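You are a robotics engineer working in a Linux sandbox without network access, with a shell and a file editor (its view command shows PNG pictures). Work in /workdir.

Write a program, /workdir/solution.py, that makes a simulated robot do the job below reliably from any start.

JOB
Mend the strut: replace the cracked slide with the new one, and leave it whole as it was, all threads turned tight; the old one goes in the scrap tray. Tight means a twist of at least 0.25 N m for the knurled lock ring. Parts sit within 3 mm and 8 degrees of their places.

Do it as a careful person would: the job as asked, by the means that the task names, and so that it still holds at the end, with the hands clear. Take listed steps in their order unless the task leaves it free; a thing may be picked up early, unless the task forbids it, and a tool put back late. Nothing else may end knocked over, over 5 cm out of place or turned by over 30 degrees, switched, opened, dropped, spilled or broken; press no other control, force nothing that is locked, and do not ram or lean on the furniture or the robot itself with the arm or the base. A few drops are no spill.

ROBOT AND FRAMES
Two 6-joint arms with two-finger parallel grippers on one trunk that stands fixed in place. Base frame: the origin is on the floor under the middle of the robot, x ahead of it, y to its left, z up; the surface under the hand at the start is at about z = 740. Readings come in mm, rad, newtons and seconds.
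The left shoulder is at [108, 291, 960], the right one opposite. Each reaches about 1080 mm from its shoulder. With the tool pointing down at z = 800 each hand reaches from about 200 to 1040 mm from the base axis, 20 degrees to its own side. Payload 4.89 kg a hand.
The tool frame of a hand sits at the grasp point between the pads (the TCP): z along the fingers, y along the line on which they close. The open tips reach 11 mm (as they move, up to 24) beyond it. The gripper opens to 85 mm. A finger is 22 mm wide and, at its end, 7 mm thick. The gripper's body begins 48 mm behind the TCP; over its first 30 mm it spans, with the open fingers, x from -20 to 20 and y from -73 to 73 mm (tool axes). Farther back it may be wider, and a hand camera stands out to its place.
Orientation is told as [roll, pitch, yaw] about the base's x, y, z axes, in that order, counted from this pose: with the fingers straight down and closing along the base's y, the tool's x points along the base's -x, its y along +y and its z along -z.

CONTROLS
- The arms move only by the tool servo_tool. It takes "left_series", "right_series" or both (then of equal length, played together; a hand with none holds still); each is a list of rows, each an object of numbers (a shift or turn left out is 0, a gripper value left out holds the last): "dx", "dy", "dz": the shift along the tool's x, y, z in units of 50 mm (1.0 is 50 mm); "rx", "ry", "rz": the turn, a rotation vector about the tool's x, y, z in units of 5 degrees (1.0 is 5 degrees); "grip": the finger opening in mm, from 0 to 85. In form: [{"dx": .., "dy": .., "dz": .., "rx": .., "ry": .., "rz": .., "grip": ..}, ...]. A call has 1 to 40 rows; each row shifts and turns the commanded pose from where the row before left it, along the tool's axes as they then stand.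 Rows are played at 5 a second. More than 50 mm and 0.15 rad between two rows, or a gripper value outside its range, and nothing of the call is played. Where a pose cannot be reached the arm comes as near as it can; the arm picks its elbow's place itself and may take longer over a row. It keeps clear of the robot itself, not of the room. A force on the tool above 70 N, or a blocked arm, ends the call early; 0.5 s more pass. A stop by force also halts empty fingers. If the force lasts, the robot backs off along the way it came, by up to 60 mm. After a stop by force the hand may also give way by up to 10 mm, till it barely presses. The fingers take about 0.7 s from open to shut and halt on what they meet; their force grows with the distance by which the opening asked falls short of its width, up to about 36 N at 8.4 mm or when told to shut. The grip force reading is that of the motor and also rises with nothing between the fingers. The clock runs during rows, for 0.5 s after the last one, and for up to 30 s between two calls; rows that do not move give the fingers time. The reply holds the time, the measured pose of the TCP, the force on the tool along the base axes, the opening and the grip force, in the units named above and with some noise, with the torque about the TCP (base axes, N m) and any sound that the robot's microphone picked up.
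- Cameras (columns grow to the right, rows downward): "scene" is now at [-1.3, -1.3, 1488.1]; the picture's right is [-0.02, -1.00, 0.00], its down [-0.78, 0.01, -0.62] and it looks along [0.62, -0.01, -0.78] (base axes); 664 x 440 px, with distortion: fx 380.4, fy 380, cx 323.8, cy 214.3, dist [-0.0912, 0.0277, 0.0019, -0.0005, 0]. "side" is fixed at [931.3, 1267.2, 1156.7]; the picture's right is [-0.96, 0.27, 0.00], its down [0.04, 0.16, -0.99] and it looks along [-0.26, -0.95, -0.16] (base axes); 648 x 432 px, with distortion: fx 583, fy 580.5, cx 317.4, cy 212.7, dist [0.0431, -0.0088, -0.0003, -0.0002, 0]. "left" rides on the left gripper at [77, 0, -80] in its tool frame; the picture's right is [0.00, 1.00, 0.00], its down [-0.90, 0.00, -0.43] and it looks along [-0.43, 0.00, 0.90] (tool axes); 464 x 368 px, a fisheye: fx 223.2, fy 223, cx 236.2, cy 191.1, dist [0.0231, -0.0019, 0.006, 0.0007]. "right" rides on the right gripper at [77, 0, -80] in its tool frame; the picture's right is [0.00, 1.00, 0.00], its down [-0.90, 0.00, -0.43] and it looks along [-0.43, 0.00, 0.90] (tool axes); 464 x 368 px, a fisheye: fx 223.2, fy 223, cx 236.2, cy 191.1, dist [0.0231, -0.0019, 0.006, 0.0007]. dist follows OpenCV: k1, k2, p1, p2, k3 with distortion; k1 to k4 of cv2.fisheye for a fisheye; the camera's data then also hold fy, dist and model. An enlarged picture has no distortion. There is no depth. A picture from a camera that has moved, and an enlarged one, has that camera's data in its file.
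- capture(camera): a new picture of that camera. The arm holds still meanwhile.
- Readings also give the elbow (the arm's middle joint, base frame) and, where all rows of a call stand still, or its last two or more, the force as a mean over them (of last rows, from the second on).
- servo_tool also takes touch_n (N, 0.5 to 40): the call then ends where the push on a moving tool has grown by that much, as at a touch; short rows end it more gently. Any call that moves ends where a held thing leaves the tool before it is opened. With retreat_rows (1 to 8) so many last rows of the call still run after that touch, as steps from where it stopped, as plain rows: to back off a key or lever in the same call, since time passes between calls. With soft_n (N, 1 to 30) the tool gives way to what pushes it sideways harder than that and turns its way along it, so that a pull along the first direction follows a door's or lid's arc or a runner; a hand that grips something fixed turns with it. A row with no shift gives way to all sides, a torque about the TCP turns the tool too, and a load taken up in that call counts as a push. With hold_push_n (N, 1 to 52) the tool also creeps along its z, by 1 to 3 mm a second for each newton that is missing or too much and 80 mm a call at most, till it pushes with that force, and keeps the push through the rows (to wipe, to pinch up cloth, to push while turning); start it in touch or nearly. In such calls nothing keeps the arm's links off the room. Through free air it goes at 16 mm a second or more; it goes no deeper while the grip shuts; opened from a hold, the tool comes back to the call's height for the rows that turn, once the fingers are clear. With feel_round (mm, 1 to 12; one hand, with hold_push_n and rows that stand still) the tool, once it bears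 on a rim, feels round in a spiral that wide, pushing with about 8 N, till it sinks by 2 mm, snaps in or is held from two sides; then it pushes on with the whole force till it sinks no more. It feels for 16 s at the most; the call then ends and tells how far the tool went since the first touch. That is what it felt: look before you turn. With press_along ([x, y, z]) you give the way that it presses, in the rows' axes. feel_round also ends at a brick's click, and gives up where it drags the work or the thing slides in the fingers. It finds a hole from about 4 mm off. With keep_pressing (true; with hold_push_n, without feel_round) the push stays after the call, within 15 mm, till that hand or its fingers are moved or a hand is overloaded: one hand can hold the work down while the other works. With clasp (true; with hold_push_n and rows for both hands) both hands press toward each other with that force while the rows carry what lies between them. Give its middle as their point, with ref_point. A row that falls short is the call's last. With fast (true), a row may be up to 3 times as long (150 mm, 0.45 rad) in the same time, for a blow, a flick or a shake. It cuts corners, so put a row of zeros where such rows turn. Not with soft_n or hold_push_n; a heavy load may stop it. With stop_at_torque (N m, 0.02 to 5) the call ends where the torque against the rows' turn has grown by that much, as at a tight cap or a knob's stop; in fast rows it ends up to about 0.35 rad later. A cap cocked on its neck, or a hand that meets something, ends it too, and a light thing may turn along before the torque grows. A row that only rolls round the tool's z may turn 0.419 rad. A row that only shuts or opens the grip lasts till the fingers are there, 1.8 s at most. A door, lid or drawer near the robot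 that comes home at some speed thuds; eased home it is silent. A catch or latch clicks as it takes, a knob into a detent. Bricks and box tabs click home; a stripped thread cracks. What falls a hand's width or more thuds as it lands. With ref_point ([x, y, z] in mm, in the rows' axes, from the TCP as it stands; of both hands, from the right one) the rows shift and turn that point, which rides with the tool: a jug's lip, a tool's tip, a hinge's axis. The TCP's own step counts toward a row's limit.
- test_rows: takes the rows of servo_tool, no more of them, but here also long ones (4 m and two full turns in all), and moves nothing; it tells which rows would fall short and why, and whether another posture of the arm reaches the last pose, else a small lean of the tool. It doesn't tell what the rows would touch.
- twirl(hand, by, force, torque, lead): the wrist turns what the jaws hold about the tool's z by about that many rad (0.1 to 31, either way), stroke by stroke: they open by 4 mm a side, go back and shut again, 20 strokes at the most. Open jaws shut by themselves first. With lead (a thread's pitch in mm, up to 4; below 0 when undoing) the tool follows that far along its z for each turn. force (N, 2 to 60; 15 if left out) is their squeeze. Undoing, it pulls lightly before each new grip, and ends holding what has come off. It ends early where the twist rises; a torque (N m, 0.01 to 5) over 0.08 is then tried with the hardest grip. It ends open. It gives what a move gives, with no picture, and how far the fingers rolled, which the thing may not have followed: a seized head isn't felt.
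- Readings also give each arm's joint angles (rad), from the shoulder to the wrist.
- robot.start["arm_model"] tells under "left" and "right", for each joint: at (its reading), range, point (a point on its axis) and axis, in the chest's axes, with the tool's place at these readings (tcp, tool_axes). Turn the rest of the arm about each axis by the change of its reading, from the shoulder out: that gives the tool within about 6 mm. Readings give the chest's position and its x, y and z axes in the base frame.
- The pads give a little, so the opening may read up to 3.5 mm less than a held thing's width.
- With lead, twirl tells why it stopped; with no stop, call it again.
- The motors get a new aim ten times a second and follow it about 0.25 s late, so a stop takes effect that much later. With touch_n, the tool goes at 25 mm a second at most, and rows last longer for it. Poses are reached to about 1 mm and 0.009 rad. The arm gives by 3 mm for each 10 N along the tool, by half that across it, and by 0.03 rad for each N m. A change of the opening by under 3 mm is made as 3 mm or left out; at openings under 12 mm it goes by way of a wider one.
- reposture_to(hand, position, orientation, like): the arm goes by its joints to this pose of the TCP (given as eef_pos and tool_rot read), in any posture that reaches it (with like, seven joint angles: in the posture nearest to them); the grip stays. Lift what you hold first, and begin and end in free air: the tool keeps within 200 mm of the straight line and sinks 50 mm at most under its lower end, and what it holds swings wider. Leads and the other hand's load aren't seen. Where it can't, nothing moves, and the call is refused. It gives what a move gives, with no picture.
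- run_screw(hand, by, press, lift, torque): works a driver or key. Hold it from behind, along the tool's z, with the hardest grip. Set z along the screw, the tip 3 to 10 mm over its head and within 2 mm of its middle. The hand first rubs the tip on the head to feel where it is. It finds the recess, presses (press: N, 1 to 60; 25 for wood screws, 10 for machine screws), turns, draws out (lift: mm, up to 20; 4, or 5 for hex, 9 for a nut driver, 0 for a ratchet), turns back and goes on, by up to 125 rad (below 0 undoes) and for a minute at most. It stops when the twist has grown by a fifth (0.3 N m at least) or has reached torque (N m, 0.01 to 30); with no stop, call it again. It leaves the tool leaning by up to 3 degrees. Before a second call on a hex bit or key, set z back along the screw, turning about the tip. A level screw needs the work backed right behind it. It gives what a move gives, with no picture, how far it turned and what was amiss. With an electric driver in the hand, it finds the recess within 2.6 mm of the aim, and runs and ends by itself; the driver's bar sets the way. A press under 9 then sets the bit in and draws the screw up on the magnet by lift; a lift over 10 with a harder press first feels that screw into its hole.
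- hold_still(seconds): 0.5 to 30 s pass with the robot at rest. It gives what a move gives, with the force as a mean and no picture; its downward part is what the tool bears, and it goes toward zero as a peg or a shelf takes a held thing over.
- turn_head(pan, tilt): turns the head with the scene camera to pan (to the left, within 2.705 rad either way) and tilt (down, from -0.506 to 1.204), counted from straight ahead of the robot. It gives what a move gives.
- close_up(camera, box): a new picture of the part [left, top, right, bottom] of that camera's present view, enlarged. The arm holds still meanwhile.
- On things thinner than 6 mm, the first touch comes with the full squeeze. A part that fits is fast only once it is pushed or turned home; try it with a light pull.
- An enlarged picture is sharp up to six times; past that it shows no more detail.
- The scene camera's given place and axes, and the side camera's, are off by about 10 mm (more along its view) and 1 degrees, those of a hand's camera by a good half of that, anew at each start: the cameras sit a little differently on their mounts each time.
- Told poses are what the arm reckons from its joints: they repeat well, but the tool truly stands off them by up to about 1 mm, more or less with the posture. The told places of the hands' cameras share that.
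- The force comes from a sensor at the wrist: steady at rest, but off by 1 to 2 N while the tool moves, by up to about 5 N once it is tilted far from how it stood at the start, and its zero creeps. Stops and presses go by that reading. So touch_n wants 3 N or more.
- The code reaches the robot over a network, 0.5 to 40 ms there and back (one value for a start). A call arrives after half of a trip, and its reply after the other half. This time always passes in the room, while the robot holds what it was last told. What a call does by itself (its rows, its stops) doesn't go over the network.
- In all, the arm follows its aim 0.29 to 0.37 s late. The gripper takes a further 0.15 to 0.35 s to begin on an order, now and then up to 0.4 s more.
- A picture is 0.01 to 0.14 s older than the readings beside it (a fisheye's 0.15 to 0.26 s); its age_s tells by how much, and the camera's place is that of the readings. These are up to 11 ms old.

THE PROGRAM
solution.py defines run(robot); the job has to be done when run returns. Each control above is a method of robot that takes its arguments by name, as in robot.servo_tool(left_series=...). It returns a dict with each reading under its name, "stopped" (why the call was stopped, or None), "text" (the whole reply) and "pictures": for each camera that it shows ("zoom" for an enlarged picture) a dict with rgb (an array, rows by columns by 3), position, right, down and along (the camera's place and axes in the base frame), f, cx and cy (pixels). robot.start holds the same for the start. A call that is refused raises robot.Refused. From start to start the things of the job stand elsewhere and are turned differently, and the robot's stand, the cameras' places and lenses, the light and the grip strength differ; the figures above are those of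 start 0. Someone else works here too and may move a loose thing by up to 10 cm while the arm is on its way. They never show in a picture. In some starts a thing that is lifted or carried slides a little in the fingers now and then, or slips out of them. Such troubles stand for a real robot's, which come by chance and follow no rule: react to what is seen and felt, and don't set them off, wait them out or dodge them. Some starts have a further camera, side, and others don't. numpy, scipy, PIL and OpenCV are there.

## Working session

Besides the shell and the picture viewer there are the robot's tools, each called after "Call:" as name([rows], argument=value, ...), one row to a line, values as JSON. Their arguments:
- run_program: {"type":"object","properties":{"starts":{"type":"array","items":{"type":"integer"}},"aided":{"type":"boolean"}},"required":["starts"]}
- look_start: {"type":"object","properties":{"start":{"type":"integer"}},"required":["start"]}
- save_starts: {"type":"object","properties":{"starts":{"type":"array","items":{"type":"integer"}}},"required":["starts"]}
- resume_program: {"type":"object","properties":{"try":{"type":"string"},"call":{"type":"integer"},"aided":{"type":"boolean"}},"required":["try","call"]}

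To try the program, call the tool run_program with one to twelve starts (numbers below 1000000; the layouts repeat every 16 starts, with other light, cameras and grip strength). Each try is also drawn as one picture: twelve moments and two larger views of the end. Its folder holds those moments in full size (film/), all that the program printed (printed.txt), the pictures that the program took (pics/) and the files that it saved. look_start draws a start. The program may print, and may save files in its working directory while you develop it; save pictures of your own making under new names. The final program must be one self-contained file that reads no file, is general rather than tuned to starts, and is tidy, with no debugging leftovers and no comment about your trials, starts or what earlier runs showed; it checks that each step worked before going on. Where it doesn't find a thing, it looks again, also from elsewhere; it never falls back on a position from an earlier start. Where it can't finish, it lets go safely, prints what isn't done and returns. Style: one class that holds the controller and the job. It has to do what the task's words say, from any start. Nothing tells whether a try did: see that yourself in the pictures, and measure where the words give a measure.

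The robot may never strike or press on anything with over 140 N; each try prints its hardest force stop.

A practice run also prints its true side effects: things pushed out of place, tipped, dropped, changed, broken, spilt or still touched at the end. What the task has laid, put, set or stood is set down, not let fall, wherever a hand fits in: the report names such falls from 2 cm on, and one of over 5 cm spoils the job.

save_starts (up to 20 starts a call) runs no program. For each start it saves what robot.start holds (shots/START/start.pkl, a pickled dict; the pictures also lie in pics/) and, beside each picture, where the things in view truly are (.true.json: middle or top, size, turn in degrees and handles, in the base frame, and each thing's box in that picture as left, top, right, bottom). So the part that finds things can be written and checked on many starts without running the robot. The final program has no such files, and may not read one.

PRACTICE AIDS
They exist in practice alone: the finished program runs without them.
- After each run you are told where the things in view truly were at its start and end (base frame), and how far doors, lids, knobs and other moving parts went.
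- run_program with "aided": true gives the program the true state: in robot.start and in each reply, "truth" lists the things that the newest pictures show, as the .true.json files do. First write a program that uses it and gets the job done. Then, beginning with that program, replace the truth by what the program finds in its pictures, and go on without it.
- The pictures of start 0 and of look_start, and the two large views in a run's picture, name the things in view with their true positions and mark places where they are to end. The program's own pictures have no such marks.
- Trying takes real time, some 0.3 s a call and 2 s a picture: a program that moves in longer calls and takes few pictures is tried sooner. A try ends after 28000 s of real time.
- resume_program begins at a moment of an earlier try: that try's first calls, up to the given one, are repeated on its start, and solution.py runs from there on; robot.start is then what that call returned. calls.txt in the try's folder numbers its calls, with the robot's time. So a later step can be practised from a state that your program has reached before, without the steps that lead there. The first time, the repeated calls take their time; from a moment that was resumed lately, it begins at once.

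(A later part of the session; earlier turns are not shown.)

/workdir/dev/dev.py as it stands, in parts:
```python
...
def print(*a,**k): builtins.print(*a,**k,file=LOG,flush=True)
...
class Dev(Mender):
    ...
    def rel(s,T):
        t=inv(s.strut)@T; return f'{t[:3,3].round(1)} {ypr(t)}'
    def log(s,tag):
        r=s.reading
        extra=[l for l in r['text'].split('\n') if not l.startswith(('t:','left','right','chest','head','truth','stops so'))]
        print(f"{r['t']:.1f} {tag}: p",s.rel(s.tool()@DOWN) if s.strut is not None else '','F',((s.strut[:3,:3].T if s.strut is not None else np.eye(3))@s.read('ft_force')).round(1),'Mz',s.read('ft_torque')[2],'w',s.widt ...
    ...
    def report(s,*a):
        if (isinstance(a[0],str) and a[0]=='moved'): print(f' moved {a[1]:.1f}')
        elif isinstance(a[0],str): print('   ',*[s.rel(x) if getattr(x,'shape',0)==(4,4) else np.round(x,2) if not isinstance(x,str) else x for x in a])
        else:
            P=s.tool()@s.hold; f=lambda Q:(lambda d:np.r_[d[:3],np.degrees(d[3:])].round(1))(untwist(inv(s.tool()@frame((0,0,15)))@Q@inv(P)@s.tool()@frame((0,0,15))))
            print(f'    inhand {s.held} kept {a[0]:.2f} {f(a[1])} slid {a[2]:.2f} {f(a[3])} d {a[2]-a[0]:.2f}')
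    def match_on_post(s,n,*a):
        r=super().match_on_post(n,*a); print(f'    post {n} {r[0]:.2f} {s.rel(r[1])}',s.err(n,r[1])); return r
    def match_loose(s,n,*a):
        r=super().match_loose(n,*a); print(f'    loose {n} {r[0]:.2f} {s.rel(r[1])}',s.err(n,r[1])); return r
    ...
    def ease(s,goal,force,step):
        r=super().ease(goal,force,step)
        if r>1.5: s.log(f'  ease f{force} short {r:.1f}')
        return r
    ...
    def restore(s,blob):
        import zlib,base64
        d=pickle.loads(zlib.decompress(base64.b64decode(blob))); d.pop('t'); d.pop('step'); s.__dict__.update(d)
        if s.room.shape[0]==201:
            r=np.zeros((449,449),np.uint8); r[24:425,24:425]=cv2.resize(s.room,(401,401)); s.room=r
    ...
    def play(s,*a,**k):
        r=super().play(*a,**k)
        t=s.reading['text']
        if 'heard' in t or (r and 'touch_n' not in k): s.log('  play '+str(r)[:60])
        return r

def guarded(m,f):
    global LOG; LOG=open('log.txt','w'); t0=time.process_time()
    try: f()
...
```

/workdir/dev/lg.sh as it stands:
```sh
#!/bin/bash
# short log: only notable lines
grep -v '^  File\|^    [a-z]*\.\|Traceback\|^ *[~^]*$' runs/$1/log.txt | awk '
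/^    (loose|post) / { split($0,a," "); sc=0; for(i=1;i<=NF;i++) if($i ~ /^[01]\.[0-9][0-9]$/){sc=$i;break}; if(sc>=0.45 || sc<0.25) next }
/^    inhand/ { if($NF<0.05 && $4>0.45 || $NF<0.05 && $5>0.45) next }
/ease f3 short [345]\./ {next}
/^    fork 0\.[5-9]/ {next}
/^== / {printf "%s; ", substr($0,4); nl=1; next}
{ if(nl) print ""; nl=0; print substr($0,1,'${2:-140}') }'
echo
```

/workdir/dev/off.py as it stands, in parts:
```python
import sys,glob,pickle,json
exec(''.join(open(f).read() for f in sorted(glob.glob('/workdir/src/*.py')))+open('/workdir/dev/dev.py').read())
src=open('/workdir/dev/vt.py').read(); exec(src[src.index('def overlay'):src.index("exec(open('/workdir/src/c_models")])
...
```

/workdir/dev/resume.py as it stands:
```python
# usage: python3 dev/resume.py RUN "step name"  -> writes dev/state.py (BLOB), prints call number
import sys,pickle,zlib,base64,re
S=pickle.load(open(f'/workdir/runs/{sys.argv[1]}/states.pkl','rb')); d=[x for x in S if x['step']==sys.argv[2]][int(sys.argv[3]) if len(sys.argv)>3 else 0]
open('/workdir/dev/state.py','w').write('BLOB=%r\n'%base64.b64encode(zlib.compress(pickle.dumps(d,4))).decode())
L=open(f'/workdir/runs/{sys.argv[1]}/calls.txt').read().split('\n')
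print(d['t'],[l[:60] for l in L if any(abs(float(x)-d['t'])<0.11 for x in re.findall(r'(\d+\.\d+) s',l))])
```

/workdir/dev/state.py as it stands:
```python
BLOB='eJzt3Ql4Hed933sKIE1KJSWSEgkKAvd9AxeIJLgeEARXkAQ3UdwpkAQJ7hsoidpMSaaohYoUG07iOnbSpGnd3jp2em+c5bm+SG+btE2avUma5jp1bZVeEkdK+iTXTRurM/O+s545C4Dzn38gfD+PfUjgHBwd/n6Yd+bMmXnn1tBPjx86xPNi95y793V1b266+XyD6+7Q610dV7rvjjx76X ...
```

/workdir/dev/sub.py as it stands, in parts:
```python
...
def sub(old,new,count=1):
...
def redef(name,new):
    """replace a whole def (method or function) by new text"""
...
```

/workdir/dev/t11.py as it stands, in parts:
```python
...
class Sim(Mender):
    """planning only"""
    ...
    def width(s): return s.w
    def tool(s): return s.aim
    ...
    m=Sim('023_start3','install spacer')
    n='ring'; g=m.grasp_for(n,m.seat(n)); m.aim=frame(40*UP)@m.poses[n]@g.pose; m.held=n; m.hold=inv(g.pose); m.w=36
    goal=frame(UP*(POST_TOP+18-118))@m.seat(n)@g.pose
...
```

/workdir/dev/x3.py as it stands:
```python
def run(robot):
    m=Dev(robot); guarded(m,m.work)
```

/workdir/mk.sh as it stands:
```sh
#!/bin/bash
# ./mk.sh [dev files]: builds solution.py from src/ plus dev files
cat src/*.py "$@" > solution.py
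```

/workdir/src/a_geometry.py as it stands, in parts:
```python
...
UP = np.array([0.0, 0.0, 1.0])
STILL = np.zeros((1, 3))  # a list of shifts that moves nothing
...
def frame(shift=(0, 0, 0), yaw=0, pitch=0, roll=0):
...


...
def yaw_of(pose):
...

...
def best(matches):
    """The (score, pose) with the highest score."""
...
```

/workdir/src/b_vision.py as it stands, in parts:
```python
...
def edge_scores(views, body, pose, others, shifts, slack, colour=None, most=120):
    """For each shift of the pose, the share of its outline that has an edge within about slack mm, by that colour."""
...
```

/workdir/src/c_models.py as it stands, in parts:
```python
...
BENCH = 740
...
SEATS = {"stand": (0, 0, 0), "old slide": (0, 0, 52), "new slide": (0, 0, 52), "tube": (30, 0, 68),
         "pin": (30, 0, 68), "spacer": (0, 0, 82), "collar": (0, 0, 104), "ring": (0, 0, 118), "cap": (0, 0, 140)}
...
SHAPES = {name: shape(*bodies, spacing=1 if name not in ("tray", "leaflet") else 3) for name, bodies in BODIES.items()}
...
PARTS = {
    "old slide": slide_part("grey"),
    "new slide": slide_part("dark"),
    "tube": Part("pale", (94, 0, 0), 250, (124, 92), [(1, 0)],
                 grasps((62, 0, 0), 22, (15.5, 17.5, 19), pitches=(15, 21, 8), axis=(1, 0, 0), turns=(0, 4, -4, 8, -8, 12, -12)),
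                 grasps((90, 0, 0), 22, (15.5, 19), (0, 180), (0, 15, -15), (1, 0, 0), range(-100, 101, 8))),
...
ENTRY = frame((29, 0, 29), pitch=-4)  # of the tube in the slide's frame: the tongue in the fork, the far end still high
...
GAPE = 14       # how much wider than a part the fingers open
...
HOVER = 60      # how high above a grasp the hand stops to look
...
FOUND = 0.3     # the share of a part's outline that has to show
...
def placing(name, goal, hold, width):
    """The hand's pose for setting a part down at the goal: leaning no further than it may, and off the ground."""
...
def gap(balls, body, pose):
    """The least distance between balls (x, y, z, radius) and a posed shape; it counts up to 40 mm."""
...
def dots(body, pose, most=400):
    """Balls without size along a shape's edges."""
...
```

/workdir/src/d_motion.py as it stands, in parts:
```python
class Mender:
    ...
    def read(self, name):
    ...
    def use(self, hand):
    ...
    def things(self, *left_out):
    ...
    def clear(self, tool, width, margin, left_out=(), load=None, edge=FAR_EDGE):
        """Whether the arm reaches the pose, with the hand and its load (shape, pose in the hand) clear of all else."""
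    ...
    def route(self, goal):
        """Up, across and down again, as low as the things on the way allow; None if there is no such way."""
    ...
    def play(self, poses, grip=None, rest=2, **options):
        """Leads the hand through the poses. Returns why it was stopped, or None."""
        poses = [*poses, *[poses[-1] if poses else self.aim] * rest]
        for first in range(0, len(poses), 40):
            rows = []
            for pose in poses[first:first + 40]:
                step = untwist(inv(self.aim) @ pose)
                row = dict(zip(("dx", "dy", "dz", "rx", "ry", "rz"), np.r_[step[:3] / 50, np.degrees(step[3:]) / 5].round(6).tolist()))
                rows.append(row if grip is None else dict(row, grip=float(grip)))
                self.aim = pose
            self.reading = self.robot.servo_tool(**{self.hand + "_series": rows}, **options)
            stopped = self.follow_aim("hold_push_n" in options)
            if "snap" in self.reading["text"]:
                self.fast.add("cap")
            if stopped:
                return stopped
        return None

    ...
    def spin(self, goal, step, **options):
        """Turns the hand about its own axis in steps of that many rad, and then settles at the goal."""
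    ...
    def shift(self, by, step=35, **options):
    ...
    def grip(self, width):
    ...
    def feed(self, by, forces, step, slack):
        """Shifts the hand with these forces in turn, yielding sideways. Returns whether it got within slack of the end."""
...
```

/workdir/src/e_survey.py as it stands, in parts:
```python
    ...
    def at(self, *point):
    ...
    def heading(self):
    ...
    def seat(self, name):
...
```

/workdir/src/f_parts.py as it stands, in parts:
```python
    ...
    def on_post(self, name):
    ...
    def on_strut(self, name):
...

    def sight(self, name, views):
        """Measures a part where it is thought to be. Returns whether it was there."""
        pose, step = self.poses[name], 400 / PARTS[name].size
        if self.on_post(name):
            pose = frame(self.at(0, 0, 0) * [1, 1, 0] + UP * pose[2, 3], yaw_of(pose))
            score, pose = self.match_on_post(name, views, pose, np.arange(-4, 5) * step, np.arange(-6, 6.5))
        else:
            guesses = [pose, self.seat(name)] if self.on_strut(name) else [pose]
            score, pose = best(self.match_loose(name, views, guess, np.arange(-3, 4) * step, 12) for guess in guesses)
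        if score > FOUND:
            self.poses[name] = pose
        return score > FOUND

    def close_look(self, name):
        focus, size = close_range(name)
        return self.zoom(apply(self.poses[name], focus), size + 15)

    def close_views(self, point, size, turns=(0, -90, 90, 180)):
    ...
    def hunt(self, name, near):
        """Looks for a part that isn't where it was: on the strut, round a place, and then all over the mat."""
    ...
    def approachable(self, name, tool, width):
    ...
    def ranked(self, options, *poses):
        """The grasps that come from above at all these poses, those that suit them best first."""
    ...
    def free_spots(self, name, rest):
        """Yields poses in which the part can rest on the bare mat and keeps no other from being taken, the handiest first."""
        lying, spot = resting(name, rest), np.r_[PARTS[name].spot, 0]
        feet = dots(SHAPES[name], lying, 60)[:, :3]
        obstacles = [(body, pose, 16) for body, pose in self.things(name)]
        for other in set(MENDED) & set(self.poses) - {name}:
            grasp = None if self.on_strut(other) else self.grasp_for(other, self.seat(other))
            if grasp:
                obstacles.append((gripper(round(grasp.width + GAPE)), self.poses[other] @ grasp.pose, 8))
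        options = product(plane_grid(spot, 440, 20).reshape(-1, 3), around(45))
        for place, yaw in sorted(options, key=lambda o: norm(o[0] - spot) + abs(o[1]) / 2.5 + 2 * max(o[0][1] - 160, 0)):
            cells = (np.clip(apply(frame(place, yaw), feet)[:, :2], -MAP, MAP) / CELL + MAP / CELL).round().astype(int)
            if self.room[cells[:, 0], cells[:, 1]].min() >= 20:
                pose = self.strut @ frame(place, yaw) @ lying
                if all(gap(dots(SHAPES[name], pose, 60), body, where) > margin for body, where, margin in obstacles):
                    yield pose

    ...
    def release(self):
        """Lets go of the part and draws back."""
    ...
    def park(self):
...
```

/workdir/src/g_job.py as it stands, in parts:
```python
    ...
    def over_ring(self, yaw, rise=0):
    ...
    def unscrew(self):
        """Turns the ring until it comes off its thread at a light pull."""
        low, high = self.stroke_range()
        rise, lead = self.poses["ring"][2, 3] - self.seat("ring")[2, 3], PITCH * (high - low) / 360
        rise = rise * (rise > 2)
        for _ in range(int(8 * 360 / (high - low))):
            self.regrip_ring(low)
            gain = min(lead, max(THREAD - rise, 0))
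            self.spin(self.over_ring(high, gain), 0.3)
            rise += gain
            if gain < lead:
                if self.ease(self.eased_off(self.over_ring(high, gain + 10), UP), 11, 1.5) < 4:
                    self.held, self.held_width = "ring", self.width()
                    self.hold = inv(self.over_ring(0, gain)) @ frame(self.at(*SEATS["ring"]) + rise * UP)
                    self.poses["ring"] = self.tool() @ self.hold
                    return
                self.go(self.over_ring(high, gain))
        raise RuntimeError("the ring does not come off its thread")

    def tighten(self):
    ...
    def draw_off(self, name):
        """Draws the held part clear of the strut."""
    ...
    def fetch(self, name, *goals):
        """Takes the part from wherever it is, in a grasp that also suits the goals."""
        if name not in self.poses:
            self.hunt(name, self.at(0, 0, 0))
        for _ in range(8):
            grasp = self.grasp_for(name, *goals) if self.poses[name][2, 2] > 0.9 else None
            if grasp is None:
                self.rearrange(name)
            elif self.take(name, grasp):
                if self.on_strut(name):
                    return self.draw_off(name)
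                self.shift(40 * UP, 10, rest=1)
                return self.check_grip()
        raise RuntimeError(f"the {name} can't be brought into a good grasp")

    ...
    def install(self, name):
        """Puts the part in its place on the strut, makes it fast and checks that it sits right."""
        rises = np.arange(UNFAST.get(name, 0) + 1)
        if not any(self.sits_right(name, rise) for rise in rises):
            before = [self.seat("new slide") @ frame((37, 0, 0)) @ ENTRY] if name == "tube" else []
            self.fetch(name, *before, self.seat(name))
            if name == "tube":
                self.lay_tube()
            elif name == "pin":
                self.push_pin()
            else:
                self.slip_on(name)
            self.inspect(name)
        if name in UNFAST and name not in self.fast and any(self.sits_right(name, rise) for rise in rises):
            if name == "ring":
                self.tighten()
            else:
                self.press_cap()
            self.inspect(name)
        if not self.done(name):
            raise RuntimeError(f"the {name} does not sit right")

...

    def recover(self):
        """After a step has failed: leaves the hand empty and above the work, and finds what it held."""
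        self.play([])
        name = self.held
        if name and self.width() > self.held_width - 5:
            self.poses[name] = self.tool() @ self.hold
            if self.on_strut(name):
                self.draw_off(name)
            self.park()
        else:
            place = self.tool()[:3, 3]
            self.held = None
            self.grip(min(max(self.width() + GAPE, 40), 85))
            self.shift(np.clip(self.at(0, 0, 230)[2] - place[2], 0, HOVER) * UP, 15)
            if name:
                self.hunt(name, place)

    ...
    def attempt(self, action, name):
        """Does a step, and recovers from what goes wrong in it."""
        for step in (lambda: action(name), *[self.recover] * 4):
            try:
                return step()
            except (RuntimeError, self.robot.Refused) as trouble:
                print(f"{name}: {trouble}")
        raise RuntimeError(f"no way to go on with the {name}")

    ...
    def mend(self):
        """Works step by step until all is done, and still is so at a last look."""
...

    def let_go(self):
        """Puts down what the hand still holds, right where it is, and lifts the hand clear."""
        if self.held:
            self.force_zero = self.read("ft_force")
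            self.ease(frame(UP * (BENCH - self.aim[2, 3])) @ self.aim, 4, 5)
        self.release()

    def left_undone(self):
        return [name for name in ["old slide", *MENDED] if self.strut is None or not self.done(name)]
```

```bash
cd /workdir && cat > /tmp/p.py <<'E'
exec(open('dev/sub.py').read())
redef('grasp_for','''
    def grasp_for(self, name, *poses):
        """A grasp for fitting the part that suits it at all these poses; or None."""
        for grasp in self.ranked(PARTS[name].fitting, poses[-1]):
            if all(self.approachable(name, pose @ grasp.pose, grasp.width) for pose in poses):
                return grasp
        return None

    def fitting_poses(self, name):
        """The poses that decide in which grasp a part can be fitted."""
        before = [self.seat("new slide") @ frame((37, 0, 0)) @ ENTRY] if name == "tube" else []
        return [*before, self.seat(name)]
''')
sub('''            before = [self.seat("new slide") @ frame((37, 0, 0)) @ ENTRY] if name == "tube" else []
            self.fetch(name, *before, self.seat(name))
''','''            self.fetch(name, *self.fitting_poses(name))
''')
sub('''self.grasp_for(name, *goals) if''','''self.grasp_for(name, self.poses[name], *goals) if''')
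sub('''self.grasp_for(other, self.seat(other))''','''self.grasp_for(other, self.poses[other], *self.fitting_poses(other))''')
sub('''                if all(gap(dots(SHAPES[name], pose, 60), body, where) > margin for body, where, margin in obstacles):
''','''                if (all(gap(dots(SHAPES[name], pose, 60), body, where) > margin for body, where, margin in obstacles)
                        and (rest != PARTS[name].rests[0] or self.grasp_for(name, pose))):
''')
sub('''        """Yields poses in which the part can rest on the bare mat and keeps no other from being taken, the handiest first."""''',
'''        """Yields poses on the bare mat from which the part and all others can be taken again, the handiest first."""''')
sub('''            if "snap" in self.reading["text"]:
                self.fast.add("cap")
''','''            if "snap" in self.reading["text"]:
                self.fast.add("cap")
            if self.held and "left the tool" in str(stopped):
                raise RuntimeError(f"the {self.held} has left the fingers")
''')
redef('sight','''
    def sight(self, name, views):
        """Measures a part where it is thought to be. Returns whether it was there, up to the last picture."""
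        pose, step = self.poses[name], 400 / PARTS[name].size
        if self.on_post(name):
            pose = frame(self.at(0, 0, 0) * [1, 1, 0] + UP * pose[2, 3], yaw_of(pose))
            score, pose = self.match_on_post(name, views, pose, np.arange(-4, 5) * step, np.arange(-6, 6.5))
        else:
            guesses = [pose, self.seat(name)] if self.on_strut(name) else [pose]
            score, pose = best(self.match_loose(name, views, guess, np.arange(-3, 4) * step, 12) for guess in guesses)
        last = edge_scores(views[-1:], SHAPES[name], pose, self.things(name), STILL, 0.4)[0]
        self.report("last", score, last)
        there = score > FOUND and last > 0.6 * score
        if there:
            self.poses[name] = pose
        return there
''')
sub('''                    self.held, self.held_width = "ring", self.width()
                    self.hold = inv(self.over_ring(0, gain)) @ frame(self.at(*SEATS["ring"]) + rise * UP)
                    self.poses["ring"] = self.tool() @ self.hold
                    return
''','''                    self.held, self.held_width = "ring", self.width()
                    self.hold = inv(self.over_ring(0, gain)) @ frame(self.at(*SEATS["ring"]) + rise * UP)
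                    self.feed(14 * UP, (12, 20), 5, 3)
                    self.spin(self.over_ring(np.clip(self.heading(), low, high), gain + 24), 0.3)
                    self.poses["ring"] = self.tool() @ self.hold
                    return
''')
redef('recover','''
    def recover(self):
        """After a step has failed: leaves the hand empty and above the work, and finds what it held."""
        name, self.held = self.held, None
        self.play([], grip=0 if name else None)
        if name and self.width() > self.held_width - 5:
            self.held, self.poses[name] = name, self.tool() @ self.hold
            if self.on_strut(name):
                self.draw_off(name)
            return self.park()
        place = self.tool()[:3, 3]
        self.grip(min(max(self.width() + GAPE, 40), 85))
        self.shift(np.clip(self.at(0, 0, 230)[2] - place[2], 0, HOVER) * UP, 15)
        if name:
            self.hunt(name, place)
''')
redef('let_go','''
    def let_go(self):
        """Puts down by feel what the hand may still hold, on a free spot if it gets there, and lifts the hand clear."""
        name = self.held
        if name:
            spots = islice(self.free_spots(name, PARTS[name].rests[0]), 20)
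            routes = (self.route(frame(45 * UP) @ placing(name, spot, self.hold, self.width())) for spot in spots)
            poses = next(filter(None, routes), [])
            self.held = None
            self.poses.pop(name, None)
            self.play(poses)
            self.force_zero = self.read("ft_force")
            self.ease(frame(UP * (BENCH - self.aim[2, 3])) @ self.aim, 4, 2)
        self.release()
''')
sub('''(lambda: action(name), *[self.recover] * 4)''','''(lambda: action(name), self.recover, self.recover, self.let_go)''')
E
python3 /tmp/p.py
python3 - <<'E'
s=open('/workdir/dev/dev.py').read()
s=s.replace('''        r=super().play(*a,**k)
        t=s.reading['text']
        if 'heard' in t or (r and 'touch_n' not in k): s.log('  play '+str(r)[:60])
        return r''','''        try: r=super().play(*a,**k)
        except RuntimeError: s.log('  play LOST '); raise
        t=s.reading['text']
        if 'heard' in t or (r and ('touch_n' not in k or 'touch' not in r)): s.log('  play '+str(r)[:110])
        return r''')
s=s.replace("        if (isinstance(a[0],str) and a[0]=='moved'): print(f' moved {a[1]:.1f}')","        if (isinstance(a[0],str) and a[0]=='last'):\n            if a[2]<0.75*a[1]: print(f'    last {a[1]:.2f} {a[2]:.2f}')")
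open('/workdir/dev/dev.py','w').write(s)
E
python3 dev/resume.py 029_start10 "install new slide" 2
cat > dev/x6.py <<'E'
def run(robot):
    m=Dev(robot); m.restore(BLOB); m.use('right'); builtins.print(robot.start['text'][:700])
    def f():
        m.held='new slide'; m.held_width=32.4; m.hold=inv(PARTS['new slide'].loose[0].pose)
        m.recover(); m.mend()
    guarded(m,f)
E
./mk.sh dev/dev.py dev/state.py dev/x6.py
cat > /tmp/q.py <<'E'
exec(open('dev/t11.py').read().split("if __name__")[0])
for r in ('029_start2','029_start10'):
    m=Sim(r,'install new slide',1); t=time.time()
    print([m.rel(p) for p in list(islice(m.free_spots('new slide',(0,0)),80))[:3]],time.time()-t)
E
sed -i 's/^    print(\[/    builtins.print([/' /tmp/q.py; python3 /tmp/q.py
```

```text
614.5 ['346 614.5 s servo_tool']
['[77.  90.   0.1] [ 0.  0. -0.]', '[210.  163.    0.1] [-90.   0.   0.]', '[210.  143.    0.1] [-90.   0.   0.]'] 2.837211847305298
['[170.  163.    0.1] [-90.   0.   0.]', '[190.  163.    0.1] [-90.   0.   0.]', '[170.  183.    0.1] [-90.   0.   0.]'] 2.2117230892181396
```

Call:
resume_program(try="029_start10", call=451, aided=true)

```text
start 10: the program ran to its end; ended at 1424 s after 339 calls; force stops 1, the hardest at 92 N; side effects: none; picture: runs/030_start10/film.png
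truly, at the start (base frame, mm): new slide middle [943.0, -52.0, 755.0], turned -153.0 degrees; brace tube middle [804.0, -195.0, 808.0], turned -180.0 degrees; brace pin middle [710.0, -184.0, 808.0], turned -180.0 degrees; spacer sleeve middle [680.0, -195.0, 833.0], turned -180.0 degrees; strap collar middle [670.0, -195.0, 851.0], turned -180.0 degrees; knurled lock ring middle [680.0, -195.0, 866.0], turned -180.0 degrees; eye cap middle [680.0, -195.0, 907.0], turned -180.0 degrees; cracked slide middle [694.0, -195.0, 807.0], turned -180.0 degrees; scrap tray top [381.0, -78.0, 744.0], turned 161.0 degrees; strut leaflet middle [684.0, -398.0, 873.0], turned -176.0 degrees; set screw box middle [390.0, -470.0, 762.0], turned 177.0 degrees
truly, at the end (base frame, mm): new slide middle [693.0, -196.0, 807.0], turned 178.0 degrees; brace tube middle [803.0, -196.0, 808.0], turned -180.0 degrees; brace pin middle [709.0, -185.0, 808.0], turned -179.0 degrees; spacer sleeve middle [681.0, -195.0, 833.0], turned 180.0 degrees; strap collar middle [670.0, -195.0, 851.0], turned 180.0 degrees; knurled lock ring middle [680.0, -195.0, 866.0], turned -104.0 degrees; eye cap middle [680.0, -195.0, 907.0], turned 180.0 degrees; cracked slide middle [379.0, -79.0, 759.0], turned 180.0 degrees; scrap tray top [381.0, -78.0, 744.0], turned 161.0 degrees; scrap tray middle [381.0, -78.0, 755.0], turned 161.0 degrees; set screw box middle [390.0, -470.0, 762.0], turned 177.0 degrees; strut leaflet middle [684.0, -398.0, 873.0], turned -176.0 degrees
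t: 761.6
left_eef_pos: [345.1, 450.4, 1250.1]
left_tool_rot: [0.0, 0.0, 0.002]
left_ft_force: [-0.7, -0.3, -0.4]
left_mean force: [-0.92, -0.22, -0.37]
left_ft_torque: [0.04, -0.12, -0.01]
left_gripper_width: 85.2
left_grip_force: 0.1
left_joint angles: [-0.593, -0.503, 0.0, 1.653, 1.152, 1.571, -0.592]
left_elbow: [-105.9, 299.9, 1333.0]
right_eef_pos: [858.2, -45.0, 793.0]
right_tool_rot: [0.004, -0.009, -0.001]
right_ft_force: [-0.8, -0.5, 2.3]
right_mean force: [-0.73, -0.27, 2.39]
right_ft_torque: [0.06, -0.05, -0.02]
right_gripper_width: 33.6
right_grip_force: 0.0
right_joint angles: [0.286, 1.159, 0.0, 0.658, 1.826, 1.571, 0.288]
right_elbow: [431.9, -303.0, 1129.9]
right joints allow
```

```bash
cd /workdir && dev/lg.sh 030_start10 130 | sed 's/\[ */[/g; s/  */ /g' | head -60; cat > solution.py <<'E'
def run(robot):
    t=robot.start['text']; print(t[t.index('right joints allow'):].split('truth')[0][:900]); print(robot.start['stopped'])
E
```

```text
761.6 RECOVER held new slide: p [177.6 150.6 52.9] [0. -0.5 0.3] F [-0.8 -0.5 2.3] Mz -0.02 w 33.6 
 loose new slide 0.40 [175.3 159.1 0. ] [-6.4 0.7 -0.1] err [0.7 -4. -0. ] -13 tilt 0
784s install new slide; 
817.1 play stopped in row 8 (right hand): the force on the tool changed by as much as was asked; the commanded pose now l: p [16
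855.1 play stopped in row 10 (right hand): the force on the tool changed by as much as was asked; the commanded pose now : p [40
862s install tube; 
878.6 play stopped in row 18 (right hand): the force on the tool changed by as much as was asked; the commanded pose now : p [11
914.1 play stopped in row 17 (right hand): the force on the tool changed by as much as was asked; the commanded pose now : p [11
948.7 play stopped in row 16 (right hand): the force on the tool changed by as much as was asked; the commanded pose now : p [11
949.8 ease f3 short 2.4: p [119.5 71.6 47.5] [89.3 -0.1 0. ] F [-0.7 0.9 0.3] Mz 0.01 w 0.0 
994.2 play stopped in row 6 (right hand): the force on the tool changed by as much as was asked; the commanded pose now l: p [12
995.3 ease f4 short 26.4: p [121.5 0.9 102.9] [2.6 12. 6.6] F [0.9 -0.8 -1. ] Mz -0.03 w 22.1 
1002.1 play stopped in row 6 (right hand): the force on the tool changed by as much as was asked; the commanded pose now l: p [1
1003.2 ease f4 short 27.1: p [121.5 0.8 103.5] [3.7 12.5 7.3] F [-0.1 -0.7 -1.5] Mz -0.02 w 22.1 
1009.7 play stopped in row 6 (right hand): the force on the tool changed by as much as was asked; the commanded pose now l: p [1
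1010.8 ease f4 short 26.7: p [121.1 0.4 103. ] [4.1 12.6 6.9] F [0.9 -0.6 -0.9] Mz 0.01 w 22.1 
1017.6 play stopped in row 6 (right hand): the force on the tool changed by as much as was asked; the commanded pose now l: p [1
1018.7 ease f4 short 26.8: p [121.2 -1.8 102.6] [1.8 12.8 7. ] F [-0.1 -1.1 -1.8] Mz -0.04 w 22.1 
1034.7 play stopped in row 11 (right hand): the force on the tool changed by as much as was asked; the commanded pose now : p [9
1042s install pin; 1074s install spacer; 
1105.1 play stopped in row 8 (right hand): the force on the tool changed by as much as was asked; the commanded pose now l: p [
1112s install collar; 
1144.4 play stopped in row 8 (right hand): the force on the tool changed by as much as was asked; the commanded pose now l: p [
1151s install ring; 
1174.4 play LOST : p [44.1 149.6 44.8] [-91.2 5.5 -10.1] F [0.3 -1.2 1. ] Mz -0.01 w 0.0 stopped in row 6 (right hand): th
ring: the ring has left the fingers
1174.4 RECOVER held ring: p [44.1 149.6 44.8] [-91.2 5.5 -10.1] F [0.3 -1.2 1. ] Mz -0.01 w 0.0 stopped in row 6 (right ha
1198s install ring; 
1235.5 play stopped in row 7 (right hand): the force on the tool changed by as much as was asked; the commanded pose now l: p [
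1323.8 play stopped in row 11 (right hand): the torque grew by the amount asked; the commanded pose is now the measured on: p [
 twists [0. 0.2 0.24 0.3 0.45]
1340s install cap; 
1373.0 play stopped in row 9 (right hand): the force on the tool changed by as much as was asked; the commanded pose now l: p [
1374.1 ease f3 short 2.7: p [1. 0.2 167.5] [-0.2 0. -0.1] F [-1. 0.3 0.1] Mz 0.02 w 30.5 
1390.5 play None: p [0.1 -0.6 217.8] [0.1 0. 0.3] F [-4.2 -1.7 22.6] Mz 0.03 w 0.0 heard: snap
cpu 34.822895815 t 1423.6
```

Call:
resume_program(try="029_start10", call=451, aided=true)

```text
start 10: the program ran to its end; ended at 762 s after 0 calls; force stops 0; side effects: leg jaw is still touched; picture: runs/031_start10/film.png
truly, at the start (base frame, mm): new slide middle [943.0, -52.0, 755.0], turned -153.0 degrees; brace tube middle [804.0, -195.0, 808.0], turned -180.0 degrees; brace pin middle [710.0, -184.0, 808.0], turned -180.0 degrees; spacer sleeve middle [680.0, -195.0, 833.0], turned -180.0 degrees; strap collar middle [670.0, -195.0, 851.0], turned -180.0 degrees; knurled lock ring middle [680.0, -195.0, 866.0], turned -180.0 degrees; eye cap middle [680.0, -195.0, 907.0], turned -180.0 degrees; cracked slide middle [694.0, -195.0, 807.0], turned -180.0 degrees; scrap tray top [381.0, -78.0, 744.0], turned 161.0 degrees; strut leaflet middle [684.0, -398.0, 873.0], turned -176.0 degrees; set screw box middle [390.0, -470.0, 762.0], turned 177.0 degrees
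truly, at the end (base frame, mm): new slide middle [869.0, -53.0, 755.0], turned -173.0 degrees; brace tube middle [823.0, -131.0, 753.0], turned -180.0 degrees; brace pin middle [691.0, -94.0, 747.0], turned 180.0 degrees; spacer sleeve middle [588.0, -96.0, 751.0], turned 180.0 degrees; strap collar middle [791.0, -44.0, 747.0], turned -180.0 degrees; knurled lock ring middle [648.0, -101.0, 758.0], turned 19.0 degrees; eye cap middle [618.0, -36.0, 767.0], turned -180.0 degrees; cracked slide middle [379.0, -79.0, 759.0], turned 180.0 degrees; scrap tray top [381.0, -78.0, 744.0], turned 161.0 degrees; strut leaflet middle [684.0, -398.0, 873.0], turned -176.0 degrees; piping strip middle [1250.0, -94.0, 762.0], turned -180.0 degrees; piping strip middle [1294.0, -93.0, 762.0], turned -180.0 degrees
right joints allow a turn about the tool's z of: [2.618, -3.316]
chest position: [-0.1, 0.1, 960.2]
chest axes: [[1.0, 0.0, 0.0001], [0.0, 1.0, 0.0], [-0.0001, 0.0, 1.0]]
head pan, tilt: [-0.225, 0.915]
stops so far: 1, the hardest at 92 N
None
```

```bash
cd /workdir && ./mk.sh dev/dev.py dev/x3.py; for k in 1 4 7 8; do echo "--- $k"; dev/lg.sh 029_start$k 120 | sed 's/\[ */[/g; s/  */ /g' | grep -v "inhand.*d 0.0\|heard: pop\|f11 short 9\|torque grew\|fell short"; done
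```

```text
--- 1
63s remove cap; 
98s remove ring; 
169.9 ease f11 short 1.9: p [1.9 -2. 154.9] [149.8 0.1 -0.1] F [3.8 -6. -4.4] Mz -0.02 w 36.5 
192s remove collar; 224s remove spacer; 255s remove pin; 284s remove tube; 
305.9 ease f6 short 1.5: p [98.7 91.7 34.8] [0.3 20.6 0. ] F [-2.3 0.8 2. ] Mz 0.08 w 22.0 
313s scrap old slide; 356s install new slide; 404s install tube; 
437.4 ease f3 short 9.2: p [97.9 -0.6 88.2] [1.2 21.2 2.9] F [-2.7 -2.4 0.8] Mz -0.26 w 22.0 
tube: the tube does not sit right
443.4 RECOVER held None: p [99.5 -59.8 160. ] [1.9 21.8 3. ] F [-0.7 0.8 0.2] Mz 0.03 w 35.9 
448s install tube; 
468.1 ease f4 short 26.7: p [121.6 6.3 98.2] [4.8 18. 3.1] F [-1.1 0.8 1.8] Mz 0.04 w 22.0 
475.3 ease f4 short 27.4: p [120.7 9.7 100. ] [5.4 17.2 0. ] F [-0.3 0.5 -2. ] Mz 0.03 w 22.0 
491.3 ease f3 short 7.8: p [95.2 -1.3 86.8] [0. 20.3 -0.3] F [-0.8 1.1 -1.3] Mz 0.08 w 22.0 
497s remove tube; 
524s install new slide; 562s install tube; 
587.8 ease f4 short 26.6: p [122.9 0.2 100.3] [0.5 17.8 1.2] F [-0.8 0.3 -0.1] Mz 0.02 w 22.0 
595.1 ease f4 short 26.8: p [122.2 1.2 102.4] [0.4 17. -0.5] F [-0.6 0.4 -1.6] Mz 0.02 w 22.0 
610.3 ease f3 short 8.9: p [97.3 -1.7 90.2] [0.6 20.2 2.1] F [-0.9 0.4 -1.4] Mz 0.01 w 22.0 
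616s install pin; 647s install spacer; 
677.9 ease f3 short 7.5: p [1.1 -0.5 120.1] [0. 0.1 0. ] F [-0.6 -0.7 0. ] Mz -0.02 w 28.3 
680.9 ease f5 short 4.4: p [1.1 -0.5 117. ] [0. 0.1 0. ] F [-0.4 -0. 0.2] Mz 0.0 w 28.3 
686s install collar; 723s install ring; 
752.0 ease f3 short 7.1: p [1. -0.3 149.5] [0. 0.2 -0.1] F [-1. 0.1 -0.2] Mz -0.02 w 35.9 
754.8 ease f5 short 5.0: p [0.8 -0.5 147.4] [0. 0.3 -0.3] F [-1.7 -2.8 0.3] Mz -0.03 w 35.9 
 twists [0. 0.35 0.39]
847s install cap; 
874.3 ease f8 short 9.2: p [1.8 -0.4 187.4] [-0.1 0.2 0.4] F [-0.3 -0.7 0.3] Mz -0.01 w 30.4 
877.3 ease f13 short 8.6: p [1.4 -0.4 186.8] [-0.1 -0.1 -0.2] F [-1.4 -2.6 0.3] Mz -0.01 w 30.4 
902.3 play None: p [0.4 -0.3 218. ] [-0.2 -0.2 -0.1] F [-6. -1.7 28.9] Mz -0.02 w 0.0 heard: snap
cpu 42.486171735 t 933.9

--- 4
51s remove cap; 
88s remove ring; 
181s remove collar; 
collar: the collar has left the fingers
198.5 RECOVER held collar: p [-0.2 -0.5 176.8] [0.1 0. -0.1] F [0.1 0.2 -0.7] Mz 0.22 w 22.0 
208s remove collar; 244s remove spacer; 277s remove pin; 305s remove tube; 
330.6 ease f3 short 6.0: p [98. 92.2 30.2] [0.6 17.6 -0. ] F [-0. 0.3 -0.6] Mz 0.04 w 21.6 
334s scrap old slide; 378s install new slide; 451s install tube; 
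477.7 ease f4 short 26.4: p [119.9 -2.4 106.9] [-0.5 10.3 2.1] F [0.7 0.4 -1. ] Mz 0.02 w 22.0 
485.2 ease f4 short 27.6: p [120.2 1.6 107.4] [2.2 10.8 2.9] F [0.8 -0.2 -0.6] Mz -0.01 w 22.0 
492.5 ease f4 short 27.4: p [120.3 1.3 107.2] [2. 11.3 1.9] F [0.3 0.2 -0.9] Mz 0.01 w 22.0 
499.6 ease f4 short 28.2: p [120.1 -1. 107.3] [0.3 11.3 1.9] F [0.4 0.2 -1.2] Mz 0.02 w 22.0 
506.8 ease f4 short 27.4: p [120.4 2.1 107. ] [2.7 11.7 4.4] F [0.8 0.3 -1.8] Mz 0.01 w 22.0 
514.0 ease f4 short 27.1: p [120.2 0.6 107.3] [3.6 12.2 4. ] F [0.4 0.1 -1.3] Mz 0.04 w 22.0 
521.3 ease f4 short 28.0: p [120.3 6.7 107.6] [2. 11.7 -4.6] F [0.4 0.1 -0.8] Mz 0.02 w 22.0 
 fork 0.49 [-2.2 -1. 52. ] [1.1 0. -0.1]
528.4 ease f4 short 28.5: p [120.4 0.3 107. ] [0.7 12.1 -1.9] F [0.6 0.1 -1.4] Mz 0.02 w 22.0 
535.3 ease f4 short 29.2: p [120.6 -0.2 107.7] [-1.3 12.3 -2. ] F [0.5 0.7 -1.3] Mz 0.05 w 22.0 
542.4 ease f4 short 28.3: p [120.7 -4.3 107.1] [-1.8 12.6 -2. ] F [0.6 0.5 -1.3] Mz 0.06 w 22.0 
tube: the tube does not go into the fork
543.4 RECOVER held tube: p [122.9 -4.3 107.5] [-2.3 12.7 -2. ] F [-0.8 0.6 -1.1] Mz 0.04 w 22.0 
558s install tube; 597s install pin; 632s install spacer; 670s install collar; 708s install ring; 
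 twists [0. 0.2 0.31 0.27 0.14 0.09 0.07]
848s install cap; 
894.1 ease f4 short 1.7: p [0.6 0.2 220. ] [0.1 0.1 0.2] F [-0.9 -0.3 0.8] Mz 0.02 w 0.0 
897.4 play None: p [0.4 -0. 218.5] [0.1 0. 0.1] F [-5.6 -0.8 20.7] Mz 0.0 w 0.0 heard: snap
cpu 42.133602710999995 t 929.1

--- 7
59s remove cap; 
97s remove ring; 
191s remove collar; 225s remove spacer; 258s remove pin; 287s remove tube; 
313.5 ease f3 short 2.4: p [97.7 91.7 28.2] [0.1 18. 0.2] F [1.1 -1.1 -0.4] Mz -0.03 w 22.1 
317s scrap old slide; 362s install new slide; 431s install tube; 479s install pin; 
504.5 ease f7 short 8.7: p [28.5 40.4 89.4] [-87.1 -14.6 -0.3] F [0.5 -0.4 0.2] Mz -0.01 w 15.0 
507.0 ease f10 short 8.4: p [28.3 40.1 89.7] [-86.9 -14.2 -0.1] F [0.8 -0.4 0.4] Mz -0.02 w 15.0 
509.5 ease f10 short 8.6: p [28.3 40.3 89.5] [-86.6 -14.6 -0.3] F [1.1 1.6 0.2] Mz -0.05 w 15.0 
512.0 ease f10 short 8.6: p [28.3 40.3 89.6] [-86.6 -14.5 -0.5] F [1.7 1.6 -0. ] Mz 0.0 w 15.0 
523.2 ease f7 short 7.2: p [27.9 40.6 89.4] [-86.2 -14.2 -0.3] F [-0.1 -0.1 0. ] Mz 0.0 w 15.0 
525.6 ease f10 short 7.4: p [27.9 40.8 89.6] [-86. -14.5 -0.3] F [-0.7 -0.4 0.1] Mz -0.03 w 15.0 
528.0 ease f10 short 7.3: p [28.1 40.7 89.1] [-86.3 -14.7 -0.3] F [-2.3 0.4 1.3] Mz -0.06 w 15.0 
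530.5 ease f10 short 7.4: p [28. 40.8 89.3] [-86. -14.6 -0.7] F [-1. -0.7 0.5] Mz -0.03 w 15.0 
547s install spacer; 585s install collar; 624s install ring; 
 twists [0. 0.27 0.38]
746s install cap; 
777.4 ease f3 short 2.8: p [0.6 -0.4 167.7] [-0.1 0.1 0.3] F [1. -1.6 1.6] Mz 0.01 w 30.3 
794.1 play None: p [-0.1 0. 216.9] [-0.1 -0.3 -0.1] F [-0.2 1.3 21.2] Mz -0.01 w 0.0 heard: snap
cpu 35.103932802 t 826.8

--- 8
 loose new slide 0.41 [334.3 47.6 -0.4] [-171. -0.4 -0.2] err [-1.8 4.4 -0.7] -12 tilt 0
58s remove cap; 
95s remove ring; 
166.8 ease f11 short 2.6: p [1.4 -1. 154.3] [136.5 -0.1 0.2] F [5.1 -4.4 -3.2] Mz -0.04 w 36.0 
189s remove collar; 223s remove spacer; 255s remove pin; 
283s remove tube; 
308.7 ease f3 short 6.7: p [97. 92.1 30.4] [-0.6 19.6 -0.4] F [-1.3 0.5 -0.6] Mz 0.04 w 22.0 
312s scrap old slide; 356s install new slide; 400s install tube; 
421.5 ease f4 short 25.8: p [121.5 0.2 100.4] [2.1 15.6 4.4] F [-0. -0.3 -0.9] Mz -0.02 w 22.0 
429.0 ease f4 short 26.8: p [120.8 1.9 102.5] [1.5 14.4 2. ] F [0.3 0.3 -1.6] Mz 0.0 w 22.0 
436.3 ease f4 short 27.1: p [121.1 2.8 102.2] [4.8 13.8 6.8] F [1.1 -0.2 -1.3] Mz -0.04 w 22.0 
443.4 ease f4 short 26.6: p [120.6 1.3 102.5] [0.9 14.1 -1. ] F [-0.5 0. -1.8] Mz 0.01 w 22.0 
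450.7 ease f4 short 27.2: p [120.9 -1.3 102. ] [0.7 13.7 6.5] F [0.8 -0.3 -1. ] Mz -0.03 w 22.0 
465.6 ease f3 short 8.9: p [95.4 -1.5 89.8] [0.2 17.8 1.4] F [-0.4 1.9 -1.1] Mz 0.18 w 22.0 
472s install pin; 
497.6 ease f7 short 9.4: p [30. 40.7 89.8] [-88.2 -14.9 -0.1] F [-0.8 1. -1.5] Mz 0.03 w 14.8 
505s install spacer; 542s install collar; 
574.4 ease f3 short 7.7: p [0.6 -0.2 133.1] [-0.3 0. -0. ] F [-2.9 -1.7 0.1] Mz -0.01 w 30.4 
577.2 ease f5 short 5.6: p [0.5 0.1 131. ] [-0.3 -0.1 0. ] F [-0.4 0.1 0. ] Mz 0.0 w 30.4 
582s install ring; 
 twists [0. 0.21 0.29 0.48]
718s install cap; 
745.5 ease f8 short 9.1: p [1. 0. 187.2] [-0.2 0.3 -0.1] F [-0.2 -0.1 -0.6] Mz 0.0 w 30.4 
748.4 ease f13 short 8.8: p [0.8 -0.1 186.9] [-0.2 0.3 -0.1] F [-0.4 0. -0.7] Mz -0.02 w 30.4 
770.8 play None: p [0.5 0. 218.4] [0.2 0. -0.1] F [-3.7 -0.5 14.5] Mz -0.02 w 0.0 heard: snap
cpu 33.836957085 t 802.5
```

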